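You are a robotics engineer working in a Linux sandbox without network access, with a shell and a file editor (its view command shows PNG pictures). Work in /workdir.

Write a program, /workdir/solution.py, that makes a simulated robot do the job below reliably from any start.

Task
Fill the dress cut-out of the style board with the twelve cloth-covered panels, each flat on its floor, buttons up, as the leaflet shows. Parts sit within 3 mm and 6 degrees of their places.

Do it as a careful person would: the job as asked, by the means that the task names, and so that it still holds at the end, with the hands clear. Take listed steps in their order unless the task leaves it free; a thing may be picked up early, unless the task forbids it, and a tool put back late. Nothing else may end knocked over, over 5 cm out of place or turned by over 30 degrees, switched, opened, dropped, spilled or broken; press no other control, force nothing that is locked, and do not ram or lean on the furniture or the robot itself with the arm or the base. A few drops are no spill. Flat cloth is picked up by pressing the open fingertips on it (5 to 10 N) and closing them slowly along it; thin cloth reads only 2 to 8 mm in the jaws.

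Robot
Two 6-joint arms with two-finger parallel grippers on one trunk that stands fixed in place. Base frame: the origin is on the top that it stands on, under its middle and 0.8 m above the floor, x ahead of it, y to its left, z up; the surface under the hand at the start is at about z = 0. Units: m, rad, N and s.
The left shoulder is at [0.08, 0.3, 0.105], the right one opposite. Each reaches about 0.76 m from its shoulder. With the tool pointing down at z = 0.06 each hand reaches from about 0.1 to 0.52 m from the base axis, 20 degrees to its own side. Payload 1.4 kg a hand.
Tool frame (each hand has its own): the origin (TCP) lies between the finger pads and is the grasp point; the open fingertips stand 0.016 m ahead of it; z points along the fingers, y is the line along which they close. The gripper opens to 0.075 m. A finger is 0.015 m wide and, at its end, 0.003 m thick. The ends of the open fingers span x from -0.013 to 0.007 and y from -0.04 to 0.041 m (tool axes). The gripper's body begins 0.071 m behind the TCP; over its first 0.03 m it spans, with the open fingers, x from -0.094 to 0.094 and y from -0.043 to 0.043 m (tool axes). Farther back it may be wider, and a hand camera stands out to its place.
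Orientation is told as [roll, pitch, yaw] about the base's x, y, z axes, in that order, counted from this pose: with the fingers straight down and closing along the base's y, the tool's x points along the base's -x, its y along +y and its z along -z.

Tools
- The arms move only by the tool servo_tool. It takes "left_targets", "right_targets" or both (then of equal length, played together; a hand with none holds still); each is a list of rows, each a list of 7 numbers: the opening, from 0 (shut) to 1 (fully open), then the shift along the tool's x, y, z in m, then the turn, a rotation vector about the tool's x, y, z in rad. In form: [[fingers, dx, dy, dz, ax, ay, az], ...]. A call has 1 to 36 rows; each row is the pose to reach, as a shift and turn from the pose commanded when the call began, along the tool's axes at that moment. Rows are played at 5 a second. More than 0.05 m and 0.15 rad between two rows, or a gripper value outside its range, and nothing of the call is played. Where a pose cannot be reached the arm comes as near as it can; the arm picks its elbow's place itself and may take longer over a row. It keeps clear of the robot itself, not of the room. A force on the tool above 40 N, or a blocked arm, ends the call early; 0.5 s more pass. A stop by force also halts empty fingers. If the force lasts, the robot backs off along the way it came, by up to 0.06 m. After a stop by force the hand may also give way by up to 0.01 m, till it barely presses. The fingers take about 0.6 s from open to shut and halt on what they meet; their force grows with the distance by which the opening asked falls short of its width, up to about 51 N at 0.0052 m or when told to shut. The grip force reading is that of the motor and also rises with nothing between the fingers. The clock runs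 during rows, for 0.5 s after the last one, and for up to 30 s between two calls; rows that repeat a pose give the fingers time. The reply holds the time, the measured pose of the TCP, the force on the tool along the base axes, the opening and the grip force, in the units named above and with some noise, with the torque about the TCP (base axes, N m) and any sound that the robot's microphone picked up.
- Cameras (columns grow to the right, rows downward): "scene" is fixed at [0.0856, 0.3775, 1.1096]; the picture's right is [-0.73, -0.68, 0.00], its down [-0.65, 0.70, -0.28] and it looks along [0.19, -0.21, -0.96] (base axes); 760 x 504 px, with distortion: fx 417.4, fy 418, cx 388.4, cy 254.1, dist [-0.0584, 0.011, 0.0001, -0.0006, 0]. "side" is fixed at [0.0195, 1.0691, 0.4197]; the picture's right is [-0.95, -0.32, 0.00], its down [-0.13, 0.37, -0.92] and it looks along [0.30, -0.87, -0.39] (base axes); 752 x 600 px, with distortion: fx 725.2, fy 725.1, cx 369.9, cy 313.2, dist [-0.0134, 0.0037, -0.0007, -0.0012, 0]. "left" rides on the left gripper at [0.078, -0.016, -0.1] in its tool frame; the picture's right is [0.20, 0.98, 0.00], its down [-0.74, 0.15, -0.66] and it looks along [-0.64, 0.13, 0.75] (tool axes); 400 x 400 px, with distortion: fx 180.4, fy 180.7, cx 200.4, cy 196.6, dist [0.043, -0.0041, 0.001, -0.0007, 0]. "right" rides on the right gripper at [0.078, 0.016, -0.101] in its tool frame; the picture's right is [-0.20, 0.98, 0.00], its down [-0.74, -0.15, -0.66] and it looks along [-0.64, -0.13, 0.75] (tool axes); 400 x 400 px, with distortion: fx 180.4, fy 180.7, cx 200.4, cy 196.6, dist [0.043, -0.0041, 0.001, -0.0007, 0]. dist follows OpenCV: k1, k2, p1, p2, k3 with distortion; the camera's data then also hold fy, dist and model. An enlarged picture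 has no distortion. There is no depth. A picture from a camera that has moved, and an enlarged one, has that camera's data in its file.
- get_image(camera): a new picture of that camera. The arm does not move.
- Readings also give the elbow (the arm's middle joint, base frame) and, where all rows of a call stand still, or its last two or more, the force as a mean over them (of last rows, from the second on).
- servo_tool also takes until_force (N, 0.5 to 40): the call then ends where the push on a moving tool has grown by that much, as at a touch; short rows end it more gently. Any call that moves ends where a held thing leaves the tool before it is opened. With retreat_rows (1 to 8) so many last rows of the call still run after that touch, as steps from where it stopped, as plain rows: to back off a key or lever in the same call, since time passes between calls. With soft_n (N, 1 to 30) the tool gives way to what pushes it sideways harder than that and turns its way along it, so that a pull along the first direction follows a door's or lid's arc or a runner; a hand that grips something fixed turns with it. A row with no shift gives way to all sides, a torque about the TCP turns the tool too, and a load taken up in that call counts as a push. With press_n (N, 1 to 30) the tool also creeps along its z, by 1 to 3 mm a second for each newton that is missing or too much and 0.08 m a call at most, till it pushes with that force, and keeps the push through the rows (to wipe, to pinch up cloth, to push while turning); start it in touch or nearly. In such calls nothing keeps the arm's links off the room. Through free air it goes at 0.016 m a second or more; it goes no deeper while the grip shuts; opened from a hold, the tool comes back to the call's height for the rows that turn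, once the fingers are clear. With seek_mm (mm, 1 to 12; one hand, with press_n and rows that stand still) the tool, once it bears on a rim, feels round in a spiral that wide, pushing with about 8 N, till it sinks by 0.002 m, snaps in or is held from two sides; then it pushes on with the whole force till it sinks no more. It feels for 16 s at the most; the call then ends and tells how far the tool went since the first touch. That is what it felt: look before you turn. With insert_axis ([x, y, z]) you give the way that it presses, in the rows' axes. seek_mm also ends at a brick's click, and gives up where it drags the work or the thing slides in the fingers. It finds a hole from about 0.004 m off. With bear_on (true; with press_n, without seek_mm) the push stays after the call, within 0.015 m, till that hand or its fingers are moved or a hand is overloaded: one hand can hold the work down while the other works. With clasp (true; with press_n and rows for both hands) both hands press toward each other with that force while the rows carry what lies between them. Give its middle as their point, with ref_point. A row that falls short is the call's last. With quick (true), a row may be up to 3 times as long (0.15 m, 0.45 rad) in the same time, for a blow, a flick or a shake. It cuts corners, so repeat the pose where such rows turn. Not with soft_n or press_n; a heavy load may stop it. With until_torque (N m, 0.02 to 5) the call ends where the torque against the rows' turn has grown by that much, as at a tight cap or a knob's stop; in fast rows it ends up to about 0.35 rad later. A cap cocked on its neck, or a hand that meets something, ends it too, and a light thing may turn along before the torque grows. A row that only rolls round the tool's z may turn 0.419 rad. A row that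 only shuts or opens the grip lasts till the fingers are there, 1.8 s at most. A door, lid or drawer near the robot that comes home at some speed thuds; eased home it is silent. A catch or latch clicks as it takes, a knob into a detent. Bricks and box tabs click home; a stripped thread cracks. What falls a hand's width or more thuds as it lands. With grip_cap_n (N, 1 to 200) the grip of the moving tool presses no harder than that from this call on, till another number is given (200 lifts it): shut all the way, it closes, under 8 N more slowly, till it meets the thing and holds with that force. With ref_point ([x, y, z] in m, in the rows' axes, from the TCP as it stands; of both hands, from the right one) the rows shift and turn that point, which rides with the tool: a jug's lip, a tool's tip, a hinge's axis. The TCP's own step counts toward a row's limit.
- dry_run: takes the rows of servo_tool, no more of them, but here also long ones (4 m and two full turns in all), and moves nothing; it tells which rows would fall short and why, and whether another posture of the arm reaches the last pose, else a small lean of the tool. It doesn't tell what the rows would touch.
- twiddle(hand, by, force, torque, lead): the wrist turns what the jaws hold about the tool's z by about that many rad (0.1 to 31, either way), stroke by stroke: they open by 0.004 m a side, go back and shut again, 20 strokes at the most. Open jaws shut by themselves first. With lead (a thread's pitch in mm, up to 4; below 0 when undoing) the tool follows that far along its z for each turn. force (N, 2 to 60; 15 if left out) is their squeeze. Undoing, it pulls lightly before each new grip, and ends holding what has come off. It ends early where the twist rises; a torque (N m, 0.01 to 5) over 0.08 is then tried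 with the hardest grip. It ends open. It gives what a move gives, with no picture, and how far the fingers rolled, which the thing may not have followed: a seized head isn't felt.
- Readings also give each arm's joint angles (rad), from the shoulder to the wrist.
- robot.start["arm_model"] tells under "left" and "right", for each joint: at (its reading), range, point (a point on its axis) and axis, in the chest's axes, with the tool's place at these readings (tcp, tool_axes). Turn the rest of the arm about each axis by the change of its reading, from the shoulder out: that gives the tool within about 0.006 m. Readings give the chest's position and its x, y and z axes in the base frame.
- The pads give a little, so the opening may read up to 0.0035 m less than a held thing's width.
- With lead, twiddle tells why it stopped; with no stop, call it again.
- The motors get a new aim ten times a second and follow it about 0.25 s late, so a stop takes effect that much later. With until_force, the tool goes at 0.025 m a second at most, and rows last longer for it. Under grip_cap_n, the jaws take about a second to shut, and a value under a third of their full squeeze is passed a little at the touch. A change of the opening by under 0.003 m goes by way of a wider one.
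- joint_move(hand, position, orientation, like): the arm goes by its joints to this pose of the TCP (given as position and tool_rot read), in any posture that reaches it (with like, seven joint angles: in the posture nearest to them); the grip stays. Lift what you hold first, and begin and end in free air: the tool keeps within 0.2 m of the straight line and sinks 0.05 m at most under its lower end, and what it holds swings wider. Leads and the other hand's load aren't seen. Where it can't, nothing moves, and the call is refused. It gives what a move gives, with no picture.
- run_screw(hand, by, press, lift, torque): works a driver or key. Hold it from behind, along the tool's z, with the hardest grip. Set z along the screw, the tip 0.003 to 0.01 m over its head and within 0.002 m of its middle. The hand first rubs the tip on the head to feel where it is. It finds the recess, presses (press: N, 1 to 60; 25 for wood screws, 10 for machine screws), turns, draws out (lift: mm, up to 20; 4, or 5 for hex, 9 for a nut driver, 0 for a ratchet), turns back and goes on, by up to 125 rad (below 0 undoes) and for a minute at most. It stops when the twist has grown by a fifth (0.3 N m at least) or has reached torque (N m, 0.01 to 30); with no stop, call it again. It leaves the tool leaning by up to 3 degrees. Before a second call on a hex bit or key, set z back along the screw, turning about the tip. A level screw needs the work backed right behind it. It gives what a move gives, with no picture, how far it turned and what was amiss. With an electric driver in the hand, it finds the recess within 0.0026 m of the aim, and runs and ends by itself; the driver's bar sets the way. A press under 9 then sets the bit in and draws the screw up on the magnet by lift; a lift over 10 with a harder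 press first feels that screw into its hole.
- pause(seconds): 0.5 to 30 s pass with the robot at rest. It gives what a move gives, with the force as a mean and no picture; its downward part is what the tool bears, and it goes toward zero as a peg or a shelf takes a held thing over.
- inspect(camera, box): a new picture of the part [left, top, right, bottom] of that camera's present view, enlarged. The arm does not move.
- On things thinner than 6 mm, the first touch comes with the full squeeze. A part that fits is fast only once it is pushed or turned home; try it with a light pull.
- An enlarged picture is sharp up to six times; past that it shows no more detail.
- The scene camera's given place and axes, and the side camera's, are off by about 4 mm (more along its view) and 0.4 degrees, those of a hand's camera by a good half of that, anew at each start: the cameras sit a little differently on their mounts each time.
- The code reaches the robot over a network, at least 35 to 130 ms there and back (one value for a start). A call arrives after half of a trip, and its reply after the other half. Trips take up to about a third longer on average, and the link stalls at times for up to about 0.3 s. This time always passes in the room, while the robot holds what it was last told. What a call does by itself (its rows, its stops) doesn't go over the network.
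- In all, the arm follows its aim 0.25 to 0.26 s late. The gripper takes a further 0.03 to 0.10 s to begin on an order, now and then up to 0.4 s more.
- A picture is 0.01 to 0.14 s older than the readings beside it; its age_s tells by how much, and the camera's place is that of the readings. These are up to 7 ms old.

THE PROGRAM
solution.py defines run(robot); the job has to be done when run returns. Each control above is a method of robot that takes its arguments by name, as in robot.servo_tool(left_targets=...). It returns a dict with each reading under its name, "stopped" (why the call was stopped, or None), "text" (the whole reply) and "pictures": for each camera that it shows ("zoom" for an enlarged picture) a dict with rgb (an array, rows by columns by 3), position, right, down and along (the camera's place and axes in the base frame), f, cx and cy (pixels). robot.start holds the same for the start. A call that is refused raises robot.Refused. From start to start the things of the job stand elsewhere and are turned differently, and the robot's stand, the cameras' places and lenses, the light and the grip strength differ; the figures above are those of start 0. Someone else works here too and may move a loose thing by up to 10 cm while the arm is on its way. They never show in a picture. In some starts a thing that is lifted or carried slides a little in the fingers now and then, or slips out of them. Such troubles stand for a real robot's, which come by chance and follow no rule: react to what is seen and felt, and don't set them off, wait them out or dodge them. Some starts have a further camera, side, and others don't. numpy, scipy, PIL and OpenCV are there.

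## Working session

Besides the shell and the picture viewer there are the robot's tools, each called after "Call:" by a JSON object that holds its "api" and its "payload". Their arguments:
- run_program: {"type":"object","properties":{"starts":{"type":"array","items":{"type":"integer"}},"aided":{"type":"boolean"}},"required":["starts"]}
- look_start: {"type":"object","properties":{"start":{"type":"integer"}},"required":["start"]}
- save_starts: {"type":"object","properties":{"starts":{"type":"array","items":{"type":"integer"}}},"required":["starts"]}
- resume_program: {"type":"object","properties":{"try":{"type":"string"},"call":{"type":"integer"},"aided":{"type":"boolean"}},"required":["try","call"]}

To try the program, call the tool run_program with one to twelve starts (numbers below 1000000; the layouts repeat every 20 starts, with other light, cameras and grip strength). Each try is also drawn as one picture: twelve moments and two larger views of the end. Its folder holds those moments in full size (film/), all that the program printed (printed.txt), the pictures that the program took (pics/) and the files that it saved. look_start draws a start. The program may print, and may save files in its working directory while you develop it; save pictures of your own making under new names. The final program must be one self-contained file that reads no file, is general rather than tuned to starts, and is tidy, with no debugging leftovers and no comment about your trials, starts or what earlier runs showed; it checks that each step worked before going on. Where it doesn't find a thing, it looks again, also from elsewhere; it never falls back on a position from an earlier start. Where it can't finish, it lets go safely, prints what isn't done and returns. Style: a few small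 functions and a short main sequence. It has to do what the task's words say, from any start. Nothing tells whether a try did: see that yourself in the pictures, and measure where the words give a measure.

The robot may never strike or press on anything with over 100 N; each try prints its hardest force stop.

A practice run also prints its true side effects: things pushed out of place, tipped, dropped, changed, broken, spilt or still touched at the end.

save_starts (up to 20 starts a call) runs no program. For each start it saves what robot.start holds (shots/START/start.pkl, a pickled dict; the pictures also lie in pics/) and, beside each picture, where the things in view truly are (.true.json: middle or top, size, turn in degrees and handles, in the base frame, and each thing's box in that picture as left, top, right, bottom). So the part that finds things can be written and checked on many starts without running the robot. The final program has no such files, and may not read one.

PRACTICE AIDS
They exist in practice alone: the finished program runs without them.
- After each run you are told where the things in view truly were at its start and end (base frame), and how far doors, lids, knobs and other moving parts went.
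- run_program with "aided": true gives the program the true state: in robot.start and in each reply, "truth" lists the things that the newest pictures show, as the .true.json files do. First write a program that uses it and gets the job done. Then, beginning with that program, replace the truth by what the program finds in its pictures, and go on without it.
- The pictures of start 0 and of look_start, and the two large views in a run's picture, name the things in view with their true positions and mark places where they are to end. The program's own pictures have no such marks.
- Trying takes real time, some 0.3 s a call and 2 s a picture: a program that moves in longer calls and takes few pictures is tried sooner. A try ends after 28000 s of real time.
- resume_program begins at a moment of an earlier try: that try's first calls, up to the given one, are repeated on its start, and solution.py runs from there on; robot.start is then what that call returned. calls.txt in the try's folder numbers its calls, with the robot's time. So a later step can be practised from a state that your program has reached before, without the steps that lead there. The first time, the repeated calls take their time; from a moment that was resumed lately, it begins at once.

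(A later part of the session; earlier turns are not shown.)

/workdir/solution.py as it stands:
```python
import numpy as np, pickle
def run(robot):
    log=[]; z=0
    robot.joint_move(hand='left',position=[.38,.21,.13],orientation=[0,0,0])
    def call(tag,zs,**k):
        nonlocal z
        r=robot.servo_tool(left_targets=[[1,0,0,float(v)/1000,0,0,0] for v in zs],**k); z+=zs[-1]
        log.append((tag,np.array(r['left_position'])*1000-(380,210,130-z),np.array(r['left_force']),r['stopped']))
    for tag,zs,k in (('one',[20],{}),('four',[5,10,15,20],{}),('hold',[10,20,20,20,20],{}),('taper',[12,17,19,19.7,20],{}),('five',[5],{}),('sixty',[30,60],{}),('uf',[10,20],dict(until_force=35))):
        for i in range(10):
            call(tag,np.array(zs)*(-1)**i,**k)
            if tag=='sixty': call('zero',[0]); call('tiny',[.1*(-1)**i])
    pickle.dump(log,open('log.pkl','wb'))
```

```bash
cd /workdir; ls; ls src dev runs; wc -l src/*.py; cat dev/mk.sh dev/x0.py
```

```text
dev
pics
runs
shots
solution.py
src
start0
tab.py
dev:
al1.pkl
al2.pkl
board0.py
board1.py
e2.py
e3.py
edg.pkl
kin.py
lib.py
mk.sh
obs.pkl
rect0.py
t1.py
t10.py
t11.py
t12.py
t13.py
t2.py
t3.py
t4.py
t5.py
t6.py
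t7.py
t8.py
t9.py
tex0.py
tex1.py
tex2.py
tex3.py
tex4.py
tex5.py
v1.py
v2.py
v3.py
v4.py
x0.py
x1.py
x2.py
x3.py
x4.py

runs:
002_start1
003_start9
004_start15
004_start18
004_start9
005_start0
006_start15
006_start18
006_start2
006_start4
007_start3
008_start3
009_start1
009_start18
010_start18
011_start0
011_start15
011_start16
011_start2
011_start3
011_start9
012_start0
013_start0

src:
a_model.py
b_vision.py
c_arm.py
d_table.py
e_plan.py
f_job.py
  179 src/a_model.py
  251 src/b_vision.py
  103 src/c_arm.py
   55 src/d_table.py
   78 src/e_plan.py
  205 src/f_job.py
  871 total
#!/bin/sh
cd /workdir; cat "$@" > solution.py; python3 -c "import ast;ast.parse(open('solution.py').read())"
import pickle
np.set_printoptions(precision=2,suppress=True,linewidth=200)
DEG=np.array([1,1,1,57.3,57.3,57.3])
def truth_pose(t):
    T=pose([t['centre'][0]*1e3,t['centre'][1]*1e3,t['foot_top_z'][0]*1e3])@spin(np.radians(t['yaw']))
    if t['name'].startswith('dress'): return T@up(21)
    o=Panel(t['name'][:-6]).outline; return T@pose([*-(o.max(0)+o.min(0))/2,THICK])
import time
def log(*a):
    with open('log.txt','a') as f: print(*[round(x,2) if isinstance(x,float) else x for x in a],file=f)
```

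```bash
cd /workdir; cat src/a_model.py src/b_vision.py
```

```text
"""Fill the dress cut-out of the style board with its twelve panels, in the leaflet's order.

Lengths are in mm and poses are 4 x 4 matrices. A panel's frame lies on its top face under the
button; the board's frame lies in the middle of its top face, with y toward the neckline.
"""
from functools import lru_cache

import cv2
import numpy as np
from numpy.linalg import inv, norm
from scipy.ndimage import gaussian_filter1d, map_coordinates
from scipy.optimize import linprog
from scipy.spatial.transform import Rotation

# ---------------------------------------------------------------- poses

def pose(shift=(0, 0, 0), turn=(0, 0, 0)):
    """Pose from a shift and a rotation vector or matrix."""
    result = np.eye(4)
    result[:3, :3] = turn if np.ndim(turn) == 2 else Rotation.from_rotvec(turn).as_matrix()
    result[:3, 3] = shift
    return result


def twist(frame):
    """A pose's shift and rotation vector as six numbers."""
    return np.r_[frame[:3, 3], Rotation.from_matrix(frame[:3, :3]).as_rotvec()]


def apply(frame, points):
    return np.asarray(points) @ frame[:3, :3].T + frame[:3, 3]


def up(height):
    return pose((0, 0, height))


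def spin(angle):
    return pose(turn=(0, 0, angle))


def heading(frame):
    return np.arctan2(frame[1, 0], frame[0, 0])


def slope(frame):
    return np.arccos(np.clip(frame[2, 2], -1, 1))


def levelled(frame, height):
    return pose((*frame[:2, 3], height)) @ spin(heading(frame))


def at_height(points, height):
    return np.c_[points, np.full(len(points), height)]


def mirrored(outline):
    return [(-x, y) for x, y in reversed(outline)]


def normals(outline):
    """Outward normals of an anticlockwise polygon's sides."""
    sides = np.roll(outline, -1, 0) - outline
    return sides[:, ::-1] * (1, -1) / norm(sides, axis=1, keepdims=True)


def gap(first, second):
    """The distance between two convex polygons across a side; below 0 where they overlap."""
    return max(((b[:, None] - a) * normals(a)).sum(2).min(0).max() for a, b in ((first, second), (second, first)))


class Setback(Exception):
    """A step didn't work."""


# ---------------------------------------------------------------- the dress

BOARD_TOP, CUT_DEPTH, THICK, BUTTON_RADIUS, BUTTON_TOP = 21.0, 7.0, 15.0, 8.0, 15.0
HALF_DRESS = [(96, -139), (60, -87), (52, -21), (68, -21), (34, 24), (34, 46), (46, 91),
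              (88, 71), (105, 109), (52, 133), (22, 139)]
DRESS = np.array(HALF_DRESS + [(0, 106)] + mirrored(HALF_DRESS), float)
CARD = np.array([(120, -160), (120, 160), (-120, 160), (-120, -160)], float)
WALL_PLAY, PANEL_PLAY = 0.2, 0.5    # the cut-out is this much larger, a panel this much smaller

BODICE = [(0, 46), (34, 46), (46, 91), (52, 133), (22, 139), (0, 106)]
SLEEVE = [(46, 91), (88, 71), (105, 109), (52, 133)]
PEPLUM = [(0, -21), (68, -21), (34, 24), (0, 24)]
GORE = [(21, -87), (60, -87), (52, -21), (16, -21)]
FLOUNCE = [(0, -139), (96, -139), (60, -87), (0, -87)]
LEAFLET = {
    "pink bodice": mirrored(BODICE), "yellow bodice": BODICE,
    "green sleeve": mirrored(SLEEVE), "blue sleeve": SLEEVE,
    "purple waistband": [(-34, 24), (34, 24), (34, 46), (-34, 46)],
    "orange peplum": mirrored(PEPLUM), "teal peplum": PEPLUM,
    "blue gore": mirrored(GORE), "green gore": GORE,
    "red gore": [(-21, -87), (21, -87), (16, -21), (-16, -21)],
    "yellow flounce": mirrored(FLOUNCE), "pink flounce": FLOUNCE,
}

REPEAT = 21.25    # the prints repeat on one staggered lattice over the whole dress
DYES = dict(pink=(228, 90, 146), yellow=(228, 186, 35), green=(40, 135, 75), blue=(40, 72, 170),
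            purple=(95, 45, 135), orange=(228, 108, 35), teal=(25, 135, 135), red=(195, 40, 45),
            white=(238, 235, 220), ink=(50, 40, 40))


def rings(x, y, lean):
    """A motif is a list of signed distances, one for each dye, drawn over one another."""
    r = np.hypot(x, y)
    return [r - 7.5, r - 5.25, r - 2.7]


def fan(x, y, lean):
    r, angle = np.hypot(x, y), abs(np.arctan2(x, y))
    return [np.maximum(r - 8.95, r * (angle - np.radians(a))) for a in (70, 50, 30, 10)] + [r - 2.55]


def leaf(x, y, lean):
    along, across = (x + lean * y) / np.sqrt(2), abs(y - lean * x) / np.sqrt(2)
    blade = (across - 3.85 * (1 - (along / 9.3) ** 2)) / np.hypot(1, 0.089 * along)
    return [np.maximum(blade, -across - 0.1), np.hypot(abs(x) - REPEAT / 2, y) - 1.6]


def diamond(x, y, lean):
    d = 0.781 * abs(x) + 0.625 * abs(y)
    return [d - 5.08, d - 2.65]


PRINTS = dict(pink=(rings, "yellow pink white"), teal=(rings, "yellow teal pink"),
              yellow=(fan, "red red red red green"), orange=(fan, "blue blue blue blue white"),
              green=(leaf, "yellow orange"), red=(leaf, "white yellow"),
              blue=(diamond, "orange white"), purple=(diamond, "yellow white"))


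def cloth(colour, x, y, step):
    """The printed cloth of a ground colour at the dress coordinates x, y."""
    motif, dyes = PRINTS[colour]
    row = np.round((y - 1) / REPEAT)
    shapes = motif((x + (row + 1) * REPEAT / 2) % REPEAT - REPEAT / 2, y - 1 - row * REPEAT, row % 2 * 2 - 1)
    image = np.zeros((*x.shape, 3)) + DYES[colour]
    for shape, dye in zip(shapes, dyes.split()):
        for distance, paint in ((shape, dye), (abs(shape) - 0.3, "ink")):
            image += np.clip(0.5 - distance / step, 0, 1)[..., None] * (DYES[paint] - image)
    return np.float32(image)


class Panel:
    def __init__(self, name):
        self.name, self.colour = name, name.split()[0]
        moments = cv2.moments(np.float32(LEAFLET[name]))
        middle = np.array([moments["m10"], moments["m01"]]) / moments["m00"]
        self.outline = LEAFLET[name] - middle
        self.seat = pose((*middle, THICK - CUT_DEPTH))    # its place, in the board's frame
        self.laid = None     # where it was last seen in the cut-out, in the board's frame
        self.loose = None    # where it was last seen elsewhere, in the base frame

    @lru_cache(maxsize=None)
    def face(self, step):
        """The top face on a grid: points, colours and which points lie clear of the edge."""
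        (x0, y0), (nx, ny) = self.outline.min(0), np.int32(np.ptp(self.outline, axis=0) / step)
        fine = round(step / 0.25)
        x, y = np.meshgrid(x0 + 0.25 * np.arange(nx * fine), y0 + 0.25 * np.arange(ny * fine))
        image = cloth(self.colour, x + self.seat[0, 3], y + self.seat[1, 3], 0.25)
        points, image = (cv2.resize(a, (nx, ny), interpolation=cv2.INTER_AREA) for a in (np.dstack([x, y]), image))
        outside = ((points[:, :, None] - self.outline) * normals(self.outline)).sum(3).max(2)
        return points, image, outside < -1.8

    def corners(self, frame):
        """Where the corners of the underside lie, seen from above."""
        return apply(frame, at_height(self.outline, -THICK))[:, :2]

    def solids(self, frame):
        """Corners of the body and of the button."""
        angles = np.arange(12) * np.pi / 6
        circle = BUTTON_RADIUS * np.c_[np.cos(angles), np.sin(angles)]
        body = np.r_[at_height(self.outline, 0), at_height(self.outline, -THICK)]
        button = np.r_[at_height(circle * 1.12, 0), at_height(circle * 1.12, 13), at_height(circle * 0.7, BUTTON_TOP)]
        return [apply(frame, body), apply(frame, button)]


# ---------------------------------------------------------------- seeing

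def camera_frame(picture):
    axes = np.array([picture["right"], picture["down"], picture["along"]]).T
    return pose(1000 * np.array(picture["position"]), Rotation.from_matrix(axes).as_matrix())


class View:
    """A picture, the pose of its camera and the convex solids that stand in its way."""

    def __init__(self, picture, frame=None, blockers=()):
        self.rgb = np.float32(picture["rgb"])
        self.lens = np.array([[picture["f"], 0, picture["cx"]], [0, picture["f"], picture["cy"]], [0, 0, 1]])
        self.frame = camera_frame(picture) if frame is None else frame
        self.blockers = list(blockers)

    def eye(self, frame):
        return (inv(frame) @ self.frame)[:3, 3]

    def project(self, points):
        rays = apply(inv(self.frame), points) @ self.lens.T
        return rays[..., :2] / np.maximum(rays[..., 2:], 1)

    def clear(self, solids=(), margin=3):
        """1 for each pixel that no solid covers."""
        mask = np.ones(self.rgb.shape[:2], np.float32)
        for solid in [*self.blockers, *solids]:
            cv2.fillConvexPoly(mask, cv2.convexHull(np.int32(self.project(solid) * 8)), 0, shift=3)
        return cv2.erode(mask, np.ones((2 * margin + 1,) * 2), borderValue=0)

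    def flatten(self, image, frame, corner, shape, step):
        """The image as it lies on a grid in the frame's xy plane."""
        pixels = step * self.lens[0, 0] / norm(self.eye(frame))
        if pixels > 1.3:
            image = cv2.GaussianBlur(image, (0, 0), 0.4 * np.sqrt(pixels ** 2 - 1))
        grid = np.array([[step, 0, corner[0]], [0, step, corner[1]], [0, 0, 1]])
        warp = self.lens @ (inv(self.frame) @ frame)[:3, [0, 1, 3]] @ grid
        return cv2.warpPerspective(image, warp, (int(shape[1]), int(shape[0])),
                                   flags=cv2.WARP_INVERSE_MAP | cv2.INTER_LINEAR)


def blur(image, sigma):
    return cv2.GaussianBlur(image, (0, 0), sigma)


def hue(rgb):
    """Two colour coordinates that shadows leave alone; grey is 0."""
    return np.float32(rgb @ [[1, 0.5], [-1, 0.5], [0, -1]] / (rgb.sum(-1, keepdims=True) + 15))


def detail(rgb, mask, sigma):
    """The band-passed logarithm of the masked image, with brightness played down."""
    weight = np.float32(np.dstack([mask] * 3))
    level = np.log(blur(rgb * weight, sigma) / (blur(weight, sigma) + 1e-6) + 0.12 * rgb[mask].mean())
    level -= 0.6 * level.mean(2, keepdims=True)
    level -= blur(level * weight, 4 * sigma) / (blur(weight, 4 * sigma) + 1e-6)
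    return level / (level[mask].std() + 1e-6)


def best_match(image, template, mask=None):
    """Highest correlation of the template in the image, and the column and row of its corner."""
    scores = cv2.matchTemplate(image, template, cv2.TM_CCOEFF_NORMED, mask=mask)
    scores[~(abs(scores) <= 1)] = 0
    _, score, _, place = cv2.minMaxLoc(scores)
    return score, np.array(place)


def pose_step(view, frame, points, gradients, errors, guess, doubt):
    """One Gauss-Newton step from errors, in standard deviations, at points of the frame's xy plane."""
    eye, (x, y), (gx, gy) = view.eye(frame), points.T, gradients.T
    gz = (gx * (x - eye[0]) + gy * (y - eye[1])) / eye[2]
    jacobian = np.c_[gx, gy, gz, gz * y, -gz * x, gy * x - gx * y]
    trust = np.diag(1 / np.square(doubt))
    step = np.linalg.solve(jacobian.T @ jacobian + trust, jacobian.T @ errors + trust @ twist(inv(frame) @ guess))
    return frame @ pose(step[:3], step[3:])


ANY_POSE = (30, 30, 20, 0.15, 0.15, 0.5)


def visible_face(view, panel, frame, step, solids=()):
    points, _, inner = panel.face(step)
    clear = view.clear([panel.solids(frame)[1], *solids])
    return inner & (view.flatten(clear, frame, points[0, 0], inner.shape, step) > 0.9)


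def fit_panel(view, panel, guess, doubt=ANY_POSE, solids=(), steps=(1, 0.5, 0.25)):
    """Align the panel's print with the picture. Gives the pose and the correlation reached."""
    frame, score = guess, 0
    for step in steps:
        points, model, _ = panel.face(step)
        for _ in range(8):
            mask = visible_face(view, panel, frame, step, solids)
            if mask.sum() * step ** 2 < 150 or view.eye(frame)[2] < 5:
                return guess, 0
            wanted = detail(model, mask, np.hypot(1.6, 0.25 / step))
            seen = detail(view.flatten(view.rgb, frame, points[0, 0], mask.shape, step), mask, 1.6)
            score = float(np.mean(wanted[mask] * seen[mask]))
            slopes = np.stack(np.gradient((wanted + seen) / 2, step, axis=(1, 0)), -1)[mask]
            errors = (wanted - seen)[mask]
            power = np.square(errors).mean(1, keepdims=True)
            weight = 1 / (1 + power / (3 * power.mean())) / (6 * errors.std())
            last, frame = frame, pose_step(view, frame, np.repeat(points[mask], 3, 0),
                                           (slopes * weight[..., None]).reshape(-1, 2),
                                           (errors * weight).ravel(), guess, doubt)
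            if norm(twist(inv(last) @ frame) * (1, 1, 0.3, 10, 10, 30)) < 0.08 * step:
                break
    return frame, score


def match_panel(view, panel, guesses, reach, turns, step=2):
    """Slide the panel's colours round each guess at each of the turns. Gives the best fits, best first."""
    points, model, inner = panel.face(step)
    clear, pad, found = view.clear(margin=1)[..., None], round(reach / step), []
    colours = hue(view.rgb) * clear + hue(model)[inner].mean(0) * (1 - clear)
    for frame in (guess @ spin(turn) for guess in guesses for turn in turns):
        eye = view.eye(frame)
        mask = inner & (norm(points + 8 * eye[:2] / eye[2], axis=2) > BUTTON_RADIUS + 1)
        area = view.flatten(colours, frame, points[0, 0] - pad * step, np.add(mask.shape, 2 * pad), step)
        score, place = best_match(blur(area, 0.6), blur(hue(model), 0.7), np.float32(mask))
        found.append((score, frame @ pose((*(place - pad) * step, 0))))
    return [frame for _, frame in sorted(found, key=lambda item: -item[0])]


def distinct(frames, count, weights):
    """The first so many poses that differ from each other by more than 10 weighted mm."""
    kept = []
    for frame in frames:
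        if len(kept) < count and all(norm(twist(inv(other) @ frame) * weights) > 10 for other in kept):
            kept.append(frame)
    return kept


def agreement(view, panel, frame):
    """How well the colours agree with the print all over the face and end at its outline, from 0 to 1."""
    points, model, inner = panel.face(1)
    mask = visible_face(view, panel, frame, 1)
    if mask.sum() < 0.25 * inner.sum():
        return 0
    wanted = hue(blur(model, 0.8))[mask]
    seen = hue(blur(view.flatten(view.rgb, frame, points[0, 0], mask.shape, 1), 0.6))[mask]
    if norm(np.median(seen - wanted, axis=0)) > 0.2:
        return 0
    around = view.clear(panel.solids(frame), 1) > view.clear(panel.solids(frame), 6)
    spill = np.sum(norm(hue(view.rgb[around]) - np.median(seen, 0), axis=1) < 0.12) / (around.sum() + 1)
    wanted, seen = wanted - wanted.mean(0), seen - seen.mean(0)
    return float((wanted * seen).sum() / (norm(wanted) * norm(seen) + 1e-6)) * (1 - min(spill, 0.15))


def find_panel(view, panel, guess, reach, turns, doubt=ANY_POSE):
    """The panel's pose within reach of the guess; None if it isn't there."""
    best, least = None, 0.66
    for frame in distinct(match_panel(view, panel, [guess], reach, turns), 4, (1, 1, 1, 30, 30, 30)):
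        frame, score = fit_panel(view, panel, frame, doubt, steps=(2, 1, 0.5))
        score *= agreement(view, panel, frame)
        if score > least:
            best, least = frame, score
    log('   find', panel.name, least)
    return best


@lru_cache(maxsize=None)
def board_edges():
    """Points along the rim of the cut-out, and the ways from dark to light there."""
    spots = [(a + t * (b - a) / norm(b - a) + WALL_PLAY * normal, normal)
             for a, b, normal in zip(DRESS, np.roll(DRESS, -1, 0), normals(DRESS))
             for t in np.arange(2.5, norm(b - a) - 2.5, 1.5)]
    return np.array(spots).swapaxes(0, 1)


def edge_offsets(view, frame, reach, solids):
    """For each visible edge point: its index, how far off the picture shows it, and if it shows at all."""
    points, ways = board_edges()
    offsets = np.linspace(-reach - 1, reach + 1, 61)
    probes = (points[:, None] + offsets[:, None] * ways[:, None]).reshape(-1, 2)
    pixels = view.project(apply(frame, at_height(probes, 0))).T[::-1].reshape(2, len(points), -1)
    index = np.flatnonzero(map_coordinates(view.clear(solids, 2), pixels[:, :, 30], order=1) > 0.99)
    profiles = map_coordinates(view.rgb.min(2), pixels[:, index], order=1, mode="nearest")
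    spacing = offsets[1] - offsets[0]
    rise = gaussian_filter1d(profiles, max(0.35 / spacing, 1), axis=1, order=1)
    peak = rise[:, 1:-1].argmax(1) + 1
    before, at, after = (rise[np.arange(len(peak)), peak + k] for k in (-1, 0, 1))
    shift = offsets[peak] + spacing * np.clip((after - before) / (4 * at - 2 * before - 2 * after + 1e-9), -1, 1)
    return index, shift, (at / spacing > 0.08 * profiles.max(1)) & (abs(shift) < reach)


def fit_board(view, guess, doubt, solids=lambda board: [], reaches=(4, 2, 1, 1)):
    """Align the board's edges with the picture. Gives the pose and the share of edge points met."""
    (points, ways), frame = board_edges(), guess
    for reach in reaches:
        index, shift, shows = edge_offsets(view, frame, reach, solids(frame))
        if shows.sum() < 25:
            return guess, 0
        spots, way = points[index][shows], ways[index][shows]
        rays = apply(frame, at_height(spots + shift[shows, None] * way, 0))
        for spread in reach * np.array([1, 0.5, 0.3, 0.2, 0.2]):
            eye, ends = view.eye(frame), apply(inv(frame), rays)
            hits = eye[:2] + (ends[:, :2] - eye[:2]) * eye[2] / (eye[2] - ends[:, 2:])
            errors = ((hits - spots) * way).sum(1)
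            weight = 1 / (1 + (errors / spread) ** 2) / (0.4 * reach)
            frame = pose_step(view, frame, spots, way * weight[:, None], errors * weight, guess, doubt)
    return frame, np.sum(abs(errors) < 0.5) / len(index)


def match_board(view, guess, reach, turns, solids=(), step=3):
    """Slide the board's light top and dark cut-out round the guess at each of the turns."""
    corner, pad, found = CARD.min(0) - 4 * step, round(reach / step), []
    model = np.zeros(np.int32(-2 * corner[::-1] / step), np.float32)
    for outline, level in ((CARD * 1.04, -0.5), (CARD, 1), (DRESS, -1)):
        cv2.fillPoly(model, [np.int32((outline - corner) / step * 8)], level, shift=3)
    model -= blur(model, 5)
    layers = np.dstack([np.log(view.rgb.min(2) + 10), view.clear(solids)])
    for turn in turns:
        frame = guess @ spin(turn)
        light, clear = cv2.split(view.flatten(layers, frame, corner - pad * step, np.add(model.shape, 2 * pad), step))
        clear = np.float32(clear > 0.95)
        light = np.clip(light - blur(light * clear, 5) / (blur(clear, 5) + 1e-6), -0.3, 0.3) * clear
        _, score, _, place = cv2.minMaxLoc(cv2.matchTemplate(light, model, cv2.TM_CCORR))
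        found.append((score, frame @ pose((*(np.array(place) - pad) * step, 0))))
    return max(found, key=lambda item: item[0])[1]


FINGER = [(16, -4, 5.5, 2.6), (14.5, -7, 7, 3), (-10, -28, 7, 6.5), (-52, -75, 7, 21), (-71, -94, 7, 24)]


def hand_solids(opening):
    """Convex pieces of the hand in the tool frame; FINGER lists z, least x, most x and thickness."""
    body = [(x, y, z) for x in (-94, 7) for y in (-48, 48) for z in (-64, -100)]
    fingers = [[(x, side * (opening / 2 + y), z) for z, *span, thick in FINGER[k:k + 2] for x in span for y in (0, thick)]
               for side in (-1, 1) for k in range(len(FINGER) - 1)]
    return [np.array(solid) for solid in [body, *fingers]]


def mount_from_fingers(picture, mount, opening):
    """The hand camera's true pose in the tool frame, from where it sees the two fingertips."""
    view = View(picture, mount, hand_solids(opening))
    drawn, seen = blur(view.clear(margin=0), 1), np.log(view.rgb.max(2) + 10)
    seen, drawn = (np.pad(image, 60, mode="edge") for image in (seen, drawn))
    across, sums, scores = 0, 0, []
    for side in (-1, 1):
        tip = np.array([6.5, side * (opening / 2 + 1.5), 13])
        pixel = view.project(tip)
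        x, y = np.int32(pixel) + 60
        score, place = best_match(seen[y - 50:y + 54, x - 50:x + 50], drawn[y - 16:y + 20, x - 16:x + 16])
        ray = mount[:3, :3] @ inv(view.lens) @ (*(pixel + place - 34), 1)
        off_ray = np.eye(3) - np.outer(ray, ray) / (ray @ ray)
        across, sums = across + off_ray, sums + off_ray @ tip
        scores.append(score)
    return pose(np.linalg.solve(across, sums), mount[:3, :3]), min(scores)
```

```bash
cd /workdir; cat src/c_arm.py src/d_table.py
```

```text
# ---------------------------------------------------------------- the arms

DOWN = pose(turn=(0, np.pi, 0))
SHOULDER, LINKS, FORE_BEND, TOOL = 20.0, np.array([264.1, 252.3, 74.0]), 0.2403, (43.9, 0, 166.4)
LIMITS = np.array([(-2.2, 2.2), (-1.53, 2.05), (0.55, 3.05), (-1.53, 1.53), (-1.53, 1.53), (-2.05, 2.05)])
FULL_OPENING = 75
WIDE, MEDIUM, CLOSE = (0, 0, 400, 400), (55, 15, 345, 305), (100, 80, 300, 280)


def forward(joints):
    """The tool's pose, from the arm's base."""
    angles = np.cumsum(joints[1:4]) - (0, FORE_BEND, 0)
    wrist = pose((SHOULDER + LINKS @ np.sin(angles), 0, LINKS @ np.cos(angles)),
                 Rotation.from_euler("YXZ", [angles[2], *joints[4:]]).as_matrix())
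    return spin(joints[0]) @ wrist @ pose(TOOL)


def backward(frames):
    """The joint angles for one or many tool poses. Out of reach, the elbow's lies beyond its limit."""
    x, y, z, _ = (frames @ (*np.negative(TOOL), 1)).T
    swing = np.arctan2(y, x)
    ahead, left, upward = (frames[..., row, :].T for row in range(3))
    ahead, aside = np.cos(swing) * ahead + np.sin(swing) * left, np.cos(swing) * left - np.sin(swing) * ahead
    pitch = np.pi - np.arctan2(ahead[2], -upward[2])
    out, high = np.hypot(x, y) - SHOULDER - LINKS[2] * np.sin(pitch), z - LINKS[2] * np.cos(pitch)
    bend = np.arccos(np.clip((out ** 2 + high ** 2 - LINKS[:2] @ LINKS[:2]) / (2 * LINKS[0] * LINKS[1]), -1, 1))
    lean = np.arctan2(out, high) - np.arctan2(LINKS[1] * np.sin(bend), LINKS[0] + LINKS[1] * np.cos(bend))
    return np.array([swing, lean, bend + FORE_BEND, pitch - lean - bend - FORE_BEND,
                     np.arcsin(-aside[2]), np.arctan2(aside[0], aside[1])]).T


class Arm:
    """One arm. It learns by how much its joints and its base are off from what the motors tell."""

    def __init__(self, robot, hand):
        self.robot, self.hand, self.reply = robot, hand, robot.start
        self.base = 1000 * np.add(robot.start["arm_model"][hand]["point"][0][:2] + [0], robot.start["chest position"])
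        self.error, self.spread = np.zeros(9), np.diag(np.square([0.01, 0.015, 0.02, 0.06, 0.06, 0.06, 20, 20, 10]))
        self.mount = inv(self.frame()) @ camera_frame(robot.start["pictures"][hand])
        self.opening, self.held = FULL_OPENING, None

    def reading(self, name):
        return np.array(self.reply[f"{self.hand}_{name}"])

    def joints(self):
        axes = Rotation.from_euler("xyz", self.reading("tool_rot")).as_matrix()
        return backward(pose(1000 * self.reading("position") - self.base, axes) @ DOWN)

    def frame(self, joints=None, change=0):
        """Where the tool truly is, as far as is known."""
        joints, error = self.joints() if joints is None else joints, self.error + change
        return pose(self.base + error[6:]) @ forward(joints + error[:6])

    def joints_for(self, frame):
        return backward(pose(-self.base - self.error[6:]) @ frame) - self.error[:6]

    def learn(self, seen, known):
        """Kalman update from a thing that the hand's camera shows at one pose and that lies at another."""
        frame = self.frame()
        miss = twist(inv(frame) @ known @ inv(seen) @ frame)
        slopes = np.array([twist(inv(frame) @ self.frame(change=step)) for step in 1e-4 * np.eye(9)]).T / 1e-4
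        gain = self.spread @ slopes.T @ inv(slopes @ self.spread @ slopes.T + np.diag([6] * 3 + [1e-4] * 3))
        self.error, self.spread = self.error + gain @ miss, self.spread - gain @ slopes @ self.spread

    def play(self, postures, **options):
        """Go through the joint angles, five a second. False if the arm was stopped."""
        for first in range(0, len(postures), 36):
            here = inv(forward(self.joints()))
            rows = [[self.opening / FULL_OPENING, *(twist(here @ forward(q)) / (1000, 1000, 1000, 1, 1, 1)).tolist()]
                    for q in postures[first:first + 36]]
            self.reply = self.robot.servo_tool(**{f"{self.hand}_targets": rows}, **options)
            if self.reply["stopped"]:
                log('   STOP', self.reply["stopped"], self.reading("force"))
                return False
        return True

    def path(self, postures, speed=40):
        """Steps from here through the postures, of at most so many mm each."""
        steps = [self.joints()]
        for posture in postures:
            change = abs(posture - steps[-1])
            count = int(max(change @ (650, 550, 450, 250, 200, 50) / speed, change.sum() / 0.14)) + 1
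            steps += list(np.linspace(steps[-1], posture, count + 1)[1:])
        return steps[1:]

    def move(self, *frames, speed=40, **options):
        steps = self.path([self.joints_for(frame) for frame in frames], speed)
        return self.play(steps + steps[-1:], **options)

    def grip(self, opening):
        self.opening = opening
        self.play([self.joints()] * 2)

    def width(self):
        return 1000 * float(self.reading("grip_width"))

    def picture(self, box):
        return self.robot.inspect(camera=self.hand, box=list(box))["pictures"]["zoom"]

    def look(self, box):
        frame = self.frame()
        return View(self.picture(box), frame @ self.mount, [apply(frame, solid) for solid in hand_solids(self.width())])

# ---------------------------------------------------------------- finding things

LOOSE_TOP = THICK + 4.5    # between a panel on the table and one on a tray
FLAT = (30, 30, 5, 0.01, 0.01, 0.5)
ALL_ROUND, NEARLY = np.radians(np.arange(0, 360, 10)), np.radians([-10, -5, 0, 5, 10])


class Table:
    """The robot, its arms and where things were last seen."""

    def __init__(self, robot):
        self.robot, self.arms = robot, [Arm(robot, hand) for hand in ("left", "right")]
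        self.panels = [Panel(name) for name in LEAFLET]
        self.board = self.leaflet = None

    def laid(self, board):
        """The solids of the panels in the cut-out."""
        return [solid for p in self.panels if p.laid is not None for solid in p.solids(board @ p.laid)]

    def look(self, frame=None, radius=100):
        """The scene camera's view of a place, or of everything."""
        whole = View(self.robot.start["pictures"]["scene"])
        size = np.array(whole.rgb.shape[1::-1])
        box = np.r_[0, 0, size]
        if frame is not None:
            half = radius * whole.lens[0, 0] / apply(inv(whole.frame), frame[:3, 3])[2]
            middle = np.clip(whole.project(frame[:3, 3]), half, size - half)
            box = np.r_[middle - half, middle + half]
        return View(self.robot.inspect(camera="scene", box=np.int32(box).tolist())["pictures"]["zoom"])


def find_board(table):
    """Look for the board with the scene camera: where it was, then all over the table."""
    for anywhere in (False, True):
        guess = table.board
        if anywhere:
            guess = match_board(table.look(), pose((400, 120, BOARD_TOP)), 390, np.radians(np.arange(0, 360, 4)))
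        if guess is not None:
            frame, share = fit_board(table.look(guess, 210), guess, FLAT, table.laid, (8, 4, 2, 1, 1))
            log('board scene', anywhere, share, twist(frame) * DEG)
            if share > 0.4:
                table.board = levelled(frame, BOARD_TOP)
                return True
    return False


def find_loose(table, overview, panel):
    """Look for a panel all over the table with the scene camera."""
    tiles = [pose((x, y, LOOSE_TOP)) for x in (200, 600) for y in (-280, 120, 520)]
    for spot in distinct(match_panel(overview, panel, tiles, 280, ALL_ROUND, 3), 6, (0.3, 0.3, 0, 0, 0, 0)):
        found = find_panel(table.look(spot), panel, spot, 36, ALL_ROUND)
        if found is not None:
            return found
    return None
```

```bash
cd /workdir; cat src/e_plan.py src/f_job.py
```

```text
# ---------------------------------------------------------------- choosing arm and grasp

def grasp_at(tilt, azimuth):
    """The tool's pose in the frame of a panel that it holds by the button, leaning back by the tilt."""
    height = 2.5 + 5.5 * np.cos(tilt) + 7 * abs(np.sin(tilt))
    return up(height) @ spin(azimuth) @ pose(turn=(0, -tilt, 0)) @ DOWN @ up(-10.5)


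TILTS = np.radians([-8, 0, 8, 16, 22, 28, 34, 39, 44, 48, 52, 56])
GRASPS = np.array([[grasp_at(tilt, azimuth) for azimuth in ALL_ROUND] for tilt in TILTS])
RESTS = [pose((x, y, THICK)) for x in (-95, 95) for y in (25, -55)]    # on the board, beside the cut-out
MAST = np.array([40, 0])


def above(tool):
    return up(35) @ tool @ up(-20)


def hand_is_clear(table, arm, tools):
    """Whether hand and camera keep off the robot's bases, the things on the table and the leaflet."""
    camera = (tools @ (*1.12 * arm.mount[:3, 3], 1))[..., :3]
    clear = camera[..., 2] > 30
    for foot in (MAST, *(other.base[:2] for other in table.arms)):
        clear &= norm(camera[..., :2] - foot, axis=-1) > 90
    for frame, radius in [(table.board, 220)] + [(p.loose, 80) for p in table.panels if p.loose is not None]:
        clear &= (camera[..., 2] > 65) | (norm(camera[..., :2] - frame[:2, 3], axis=-1) > radius)
    for corner in (arm.mount[:3, 3] * 1.3, (-94, -45, -71), (-94, 45, -71), (-130, 0, -175)):
        x, y, z, _ = np.moveaxis(inv(table.leaflet) @ tools @ (*corner, 1), -1, 0)
        clear &= (abs(x) > 230) | (y < 0.5 * z - 10)
    return clear


def effort(table, arm, frame):
    """How awkward each grasp of a panel at this pose is; infinite where it can't be made."""
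    cost = 4 * TILTS[:, None] ** 2
    for tools in (frame @ GRASPS, above(frame @ GRASPS)):
        joints = arm.joints_for(tools)
        slack = np.minimum(joints - LIMITS[:, 0], LIMITS[:, 1] - joints)
        fine = (slack.min(-1) > 0.03) & (joints[..., 0] * np.sign(arm.base[1]) > -1.2)
        cost = np.where(fine & hand_is_clear(table, arm, tools), cost + 3 * np.exp(-abs(slack) / 0.1).sum(-1), np.inf)
    return cost + joints[..., 4] ** 2 + 0.1 * joints[..., 5] ** 2


def is_free(table, panel, rest):
    """Whether the panel can lie at this place on the board with room between it and the others."""
    places = [(p, p.laid) for p in table.panels if p.laid is not None]
    places += [(p, inv(table.board) @ p.loose) for p in table.panels if p.loose is not None and p is not panel]
    return all(gap(panel.corners(rest), other.corners(place)) > 7 for other, place in places)


def routes(table, panel, hops):
    """Ways to the seat with at most so many rests: (effort by grasp, arm, where to put the panel next)."""
    found = [(effort(table, arm, table.board @ panel.seat) + np.where(TILTS < 0.6, 8 * TILTS ** 2, np.inf)[:, None],
              arm, panel.seat) for arm in table.arms]
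    if hops:
        onward = routes(table, panel, hops - 1)
        onward = {arm: np.min([cost for cost, other, _ in onward if other is arm], 0) for arm in table.arms}
        for rest in RESTS:
            unturned = {arm: effort(table, arm, table.board @ rest) for arm in table.arms}
            for k, turn in enumerate(ALL_ROUND):
                if is_free(table, panel, rest @ spin(turn)):
                    there = {arm: np.roll(cost, -k, 1) for arm, cost in unturned.items()}
                    later = 3 + min((there[arm] + onward[arm]).min() for arm in table.arms)
                    found += [(there[arm] + later, arm, rest @ spin(turn)) for arm in table.arms]
    return found


def plan(table, panel):
    """The arm, the grasp and the place on the board for the next move of a loose panel."""
    here = {arm: effort(table, arm, panel.loose) for arm in table.arms}
    cost, arm, place = min(((cost + here[arm], arm, place) for cost, arm, place in routes(table, panel, 2)),
                           key=lambda route: route[0].min())
    if np.isinf(cost.min()):
        raise Setback("it is out of reach")
    index = np.unravel_index(cost.argmin(), cost.shape)
    log('plan', panel.name, arm.hand, 'seat' if place is panel.seat else place[:2, 3], 'tilt', round(TILTS[index[0]] * 57.3), float(cost.min()), arm.joints_for(panel.loose @ GRASPS[index]), arm.joints_for(table.board @ place @ GRASPS[index]))
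    return arm, GRASPS[index], place

# ---------------------------------------------------------------- getting about

CRUISE, OPEN, AJAR = 92, 36, 25
PARKED, ASIDE = dict(left=1.85, right=-0.9), dict(left=-0.5, right=0.5)


def travel(table, arm, goal):
    """Take the hand over the things on the table and round the front of the leaflet."""
    start, way = arm.frame(), []
    first, last = arm.joints(), arm.joints_for(goal)
    for share in np.linspace(0, 1, 2 + int(norm((goal - start)[:3, 3]) / 30))[1:-1]:
        frame = arm.frame(first + share * (last - first))
        frame[2, 3] = max(CRUISE, start[2, 3] + share * (goal - start)[2, 3])
        while np.all(abs(apply(inv(table.leaflet), frame[:3, 3])[:2] - (0, 130)) < (290, 200)):
            frame[:2, 3] += 0.02 * (arm.base[:2] - frame[:2, 3])
        way.append(frame)
    if not arm.move(*way, goal, speed=48):
        raise Setback(f"the arm stopped on its way ({arm.reply['stopped']})")


def park(table, arm, swings=PARKED):
    goal = pose((*arm.base[:2], 0)) @ spin(swings[arm.hand]) @ pose((270, 0, 120)) @ DOWN
    if norm((goal - arm.frame())[:3, 3]) > 50:
        travel(table, arm, goal)


def see_board(table, view, held=()):
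    """The board's pose in a hand camera's view; None if it doesn't show."""
    def solids(board):
        return [*table.laid(board), *held]

    frame, share = fit_board(view, table.board, ANY_POSE, solids, (6, 4, 2, 1, 1))
    if share < 0.6:
        log('   board share', share)
        guess = match_board(view, table.board, 120, np.radians(np.arange(-30, 31, 3)), held)
        frame, share = fit_board(view, guess, ANY_POSE, solids, (12, 8, 6, 4, 2, 1, 1))
        log('   board share', share, twist(inv(table.board) @ frame) * DEG)
    table.share = share  # log
    return frame if share >= 0.6 else None


def calibrate(table, arm):
    """Learn the camera's place from the fingertips, and the arm's error from the board as two cameras see it."""
    mounts, looks = [], 0
    for x, y, turn in ((0, -60, 0), (50, 20, -0.7), (-50, 20, 0.7), (0, -100, 0.4), (60, -30, 0)):
        way = apply(table.board, (x, y, 0))[:2] - arm.base[:2]
        place = pose((np.clip(norm(way), 280, 480), 0, 115)) @ spin(turn) @ pose(turn=(0, -norm(way) / 1400, 0))
        travel(table, arm, pose((*arm.base[:2], 0)) @ spin(np.arctan2(way[1], way[0])) @ place @ DOWN)
        mounts.append(mount_from_fingers(arm.picture(CLOSE), arm.mount, arm.width()))
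        log('mount', arm.hand, mounts[-1][0][:3, 3], mounts[-1][1])
        seen = see_board(table, arm.look(WIDE))
        if seen is not None and find_board(table):
            log('calib', twist(inv(table.board) @ seen) * DEG, table.share)
            arm.learn(seen, table.board)
            log('error', arm.error * ([57.3] * 6 + [1] * 3))
            looks += 1
        if looks == 3:
            break
    good = [mount[:3, 3] for mount, score in mounts if score > 0.85]
    arm.mount[:3, 3] = np.median(good or [arm.mount[:3, 3]], 0)
    park(table, arm)


# ---------------------------------------------------------------- picking and laying

def pick(table, arm, panel, grasp):
    """Look at a loose panel from above, take it by its button and lift it."""
    arm.opening = OPEN
    travel(table, arm, above(panel.loose @ grasp))
    seen = find_panel(arm.look(MEDIUM), panel, panel.loose, 36, NEARLY)
    if seen is None:
        panel.loose = None
        raise Setback("it isn't where it was")
    log(' seen', twist(inv(panel.loose) @ seen) * DEG, seen[2, 3], slope(seen) * 57.3)
    panel.loose = seen if slope(seen) > 0.04 else levelled(seen, seen[2, 3])
    arm.move(above(panel.loose @ grasp), up(12) @ panel.loose @ grasp, speed=25)
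    seen, score = fit_panel(arm.look(CLOSE), panel, panel.loose, (5, 5, 1.5, 0.01, 0.01, 0.05))
    log(' near', twist(inv(panel.loose) @ seen) * DEG, score)
    if score < 0.6 or not arm.move(seen @ grasp, speed=10):
        raise Setback("the fingers didn't get round its button")
    log(' at', twist(inv(seen @ grasp) @ arm.frame()) * DEG, arm.reading("force"))
    arm.grip(0)
    arm.held = inv(grasp)
    log(' grip', arm.width(), arm.reading("finger_force"), arm.reading("force"))
    if not 8 < arm.width() < 20 or not arm.move(above(seen @ grasp), speed=20):
        raise Setback("the fingers don't hold its button")


def sight(table, arm, panel):
    """Where the held panel is, in the board's frame."""
    view, tool = arm.look(MEDIUM), arm.frame()
    frame, score = fit_panel(view, panel, tool @ arm.held)
    if score < 0.7:
        frame = find_panel(view, panel, tool @ arm.held, 16, 3 * NEARLY)
    if frame is None or arm.width() < 8:
        raise Setback("it is no longer in the fingers")
    change = twist(inv(tool @ arm.held) @ frame) * DEG  # log
    arm.held = inv(tool) @ frame
    board = see_board(table, view, panel.solids(frame))
    if board is None:
        raise Setback("the board doesn't show")
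    arm.learn(board, levelled(board, BOARD_TOP))
    moved = twist(inv(table.board) @ board) * DEG  # log
    table.board = levelled(arm.frame() @ inv(tool) @ board, BOARD_TOP)
    log('  sight', twist(inv(panel.seat) @ inv(board) @ frame) * DEG, 'held', change.round(1), score, 'board', moved.round(1), table.share, 'F', arm.reading("force"))
    return inv(board) @ frame


def shift(arm, now, *targets, **options):
    """Move the held panel from where it was sighted through poses in the board's frame."""
    board = arm.frame() @ arm.held @ inv(now)
    return arm.move(*(board @ target @ inv(arm.held) for target in targets), **options)


def bring(table, arm, panel, now, target, within, tries=3):
    for _ in range(tries):
        if norm(twist(inv(target) @ now) * (1, 1, 0.6, 40, 40, 60)) < within:
            break
        if not shift(arm, now, target, speed=20):
            raise Setback(f"the arm stopped over the board ({arm.reply['stopped']})")
        now = sight(table, arm, panel)
    return now


def away_from_neighbours(table, panel):
    """A step that takes a panel at its seat away from the laid panels next to it."""
    def room(step):
        mine = panel.corners(step @ panel.seat)
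        return sum(-np.exp(-gap(mine, p.corners(p.seat))) for p in table.panels if p.laid is not None)

    return max([np.eye(4)] + [pose((2.5 * np.cos(a), 2.5 * np.sin(a), 0)) for a in ALL_ROUND], key=room)


def press(arm, **options):
    down = arm.frame()[:3, :3].T @ (0, 0, -1)
    arm.play([arm.joints()] * 5, insert_axis=down.tolist(), **options)
    log('  press', [l for l in arm.reply['text'].split('\n') if not l.startswith(('left', 'right', 'chest'))])


def insert(table, arm, panel, now):
    away = away_from_neighbours(table, panel)
    now = bring(table, arm, panel, now, up(THICK + 20) @ panel.seat, 8)
    now = bring(table, arm, panel, now, up(THICK + 5) @ away @ panel.seat, 1.6)
    shift(arm, now, up(CUT_DEPTH + 3) @ away @ panel.seat, up(CUT_DEPTH + 3) @ panel.seat, speed=8)
    now = bring(table, arm, panel, sight(table, arm, panel), up(CUT_DEPTH + 2.5) @ panel.seat, 1.0)
    log(' down')
    shift(arm, now, up(CUT_DEPTH) @ panel.seat, speed=5)
    press(arm, press_n=3)
    for _ in range(3):
        now = sight(table, arm, panel)
        if (now - panel.seat)[2, 3] < 1.5 and slope(now) < 0.04:
            return
        press(arm, press_n=5, seek_mm=3)


def release(table, arm, panel):
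    frame = arm.frame() @ arm.held
    arm.grip(AJAR)
    arm.held = None
    arm.move(up(15) @ arm.frame(), above(arm.frame()), speed=20)
    view = arm.look(MEDIUM)
    seen = find_panel(view, panel, frame, 16, NEARLY)
    board = see_board(table, view, panel.solids(seen))
    log(' left at', twist(inv(board @ panel.seat) @ seen) * DEG)
    return inv(board) @ seen


def move_on(table, panel):
    arm, grasp, place = plan(table, panel)
    for other in table.arms:
        if other is not arm:
            park(table, other)
    pick(table, arm, panel, grasp)
    travel(table, arm, above(table.board @ place @ grasp))
    now = sight(table, arm, panel)
    if place is panel.seat:
        insert(table, arm, panel, now)
        panel.laid, panel.loose = release(table, arm, panel), None
    else:
        now = bring(table, arm, panel, now, up(25) @ place, 3)
        shift(arm, now, up(-0.5) @ place, speed=12)
        sight(table, arm, panel)
        panel.loose = table.board @ release(table, arm, panel)


def run(robot):
    table = Table(robot)
    table.leaflet = pose((2000, 0, 0))
    for arm in table.arms:
        arm.opening = 45
        park(table, arm)
    find_board(table)
    table.leaflet = table.board @ pose((0, 185, -BOARD_TOP))
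    overview = table.look()
    for panel in table.panels:
        panel.loose = find_loose(table, overview, panel)
    for arm in table.arms[::-1]:
        calibrate(table, arm)
    for panel in table.panels:
        while panel.laid is None:
            move_on(table, panel)
    for arm in table.arms:
        park(table, arm)
    table.look(table.board, 170)
```

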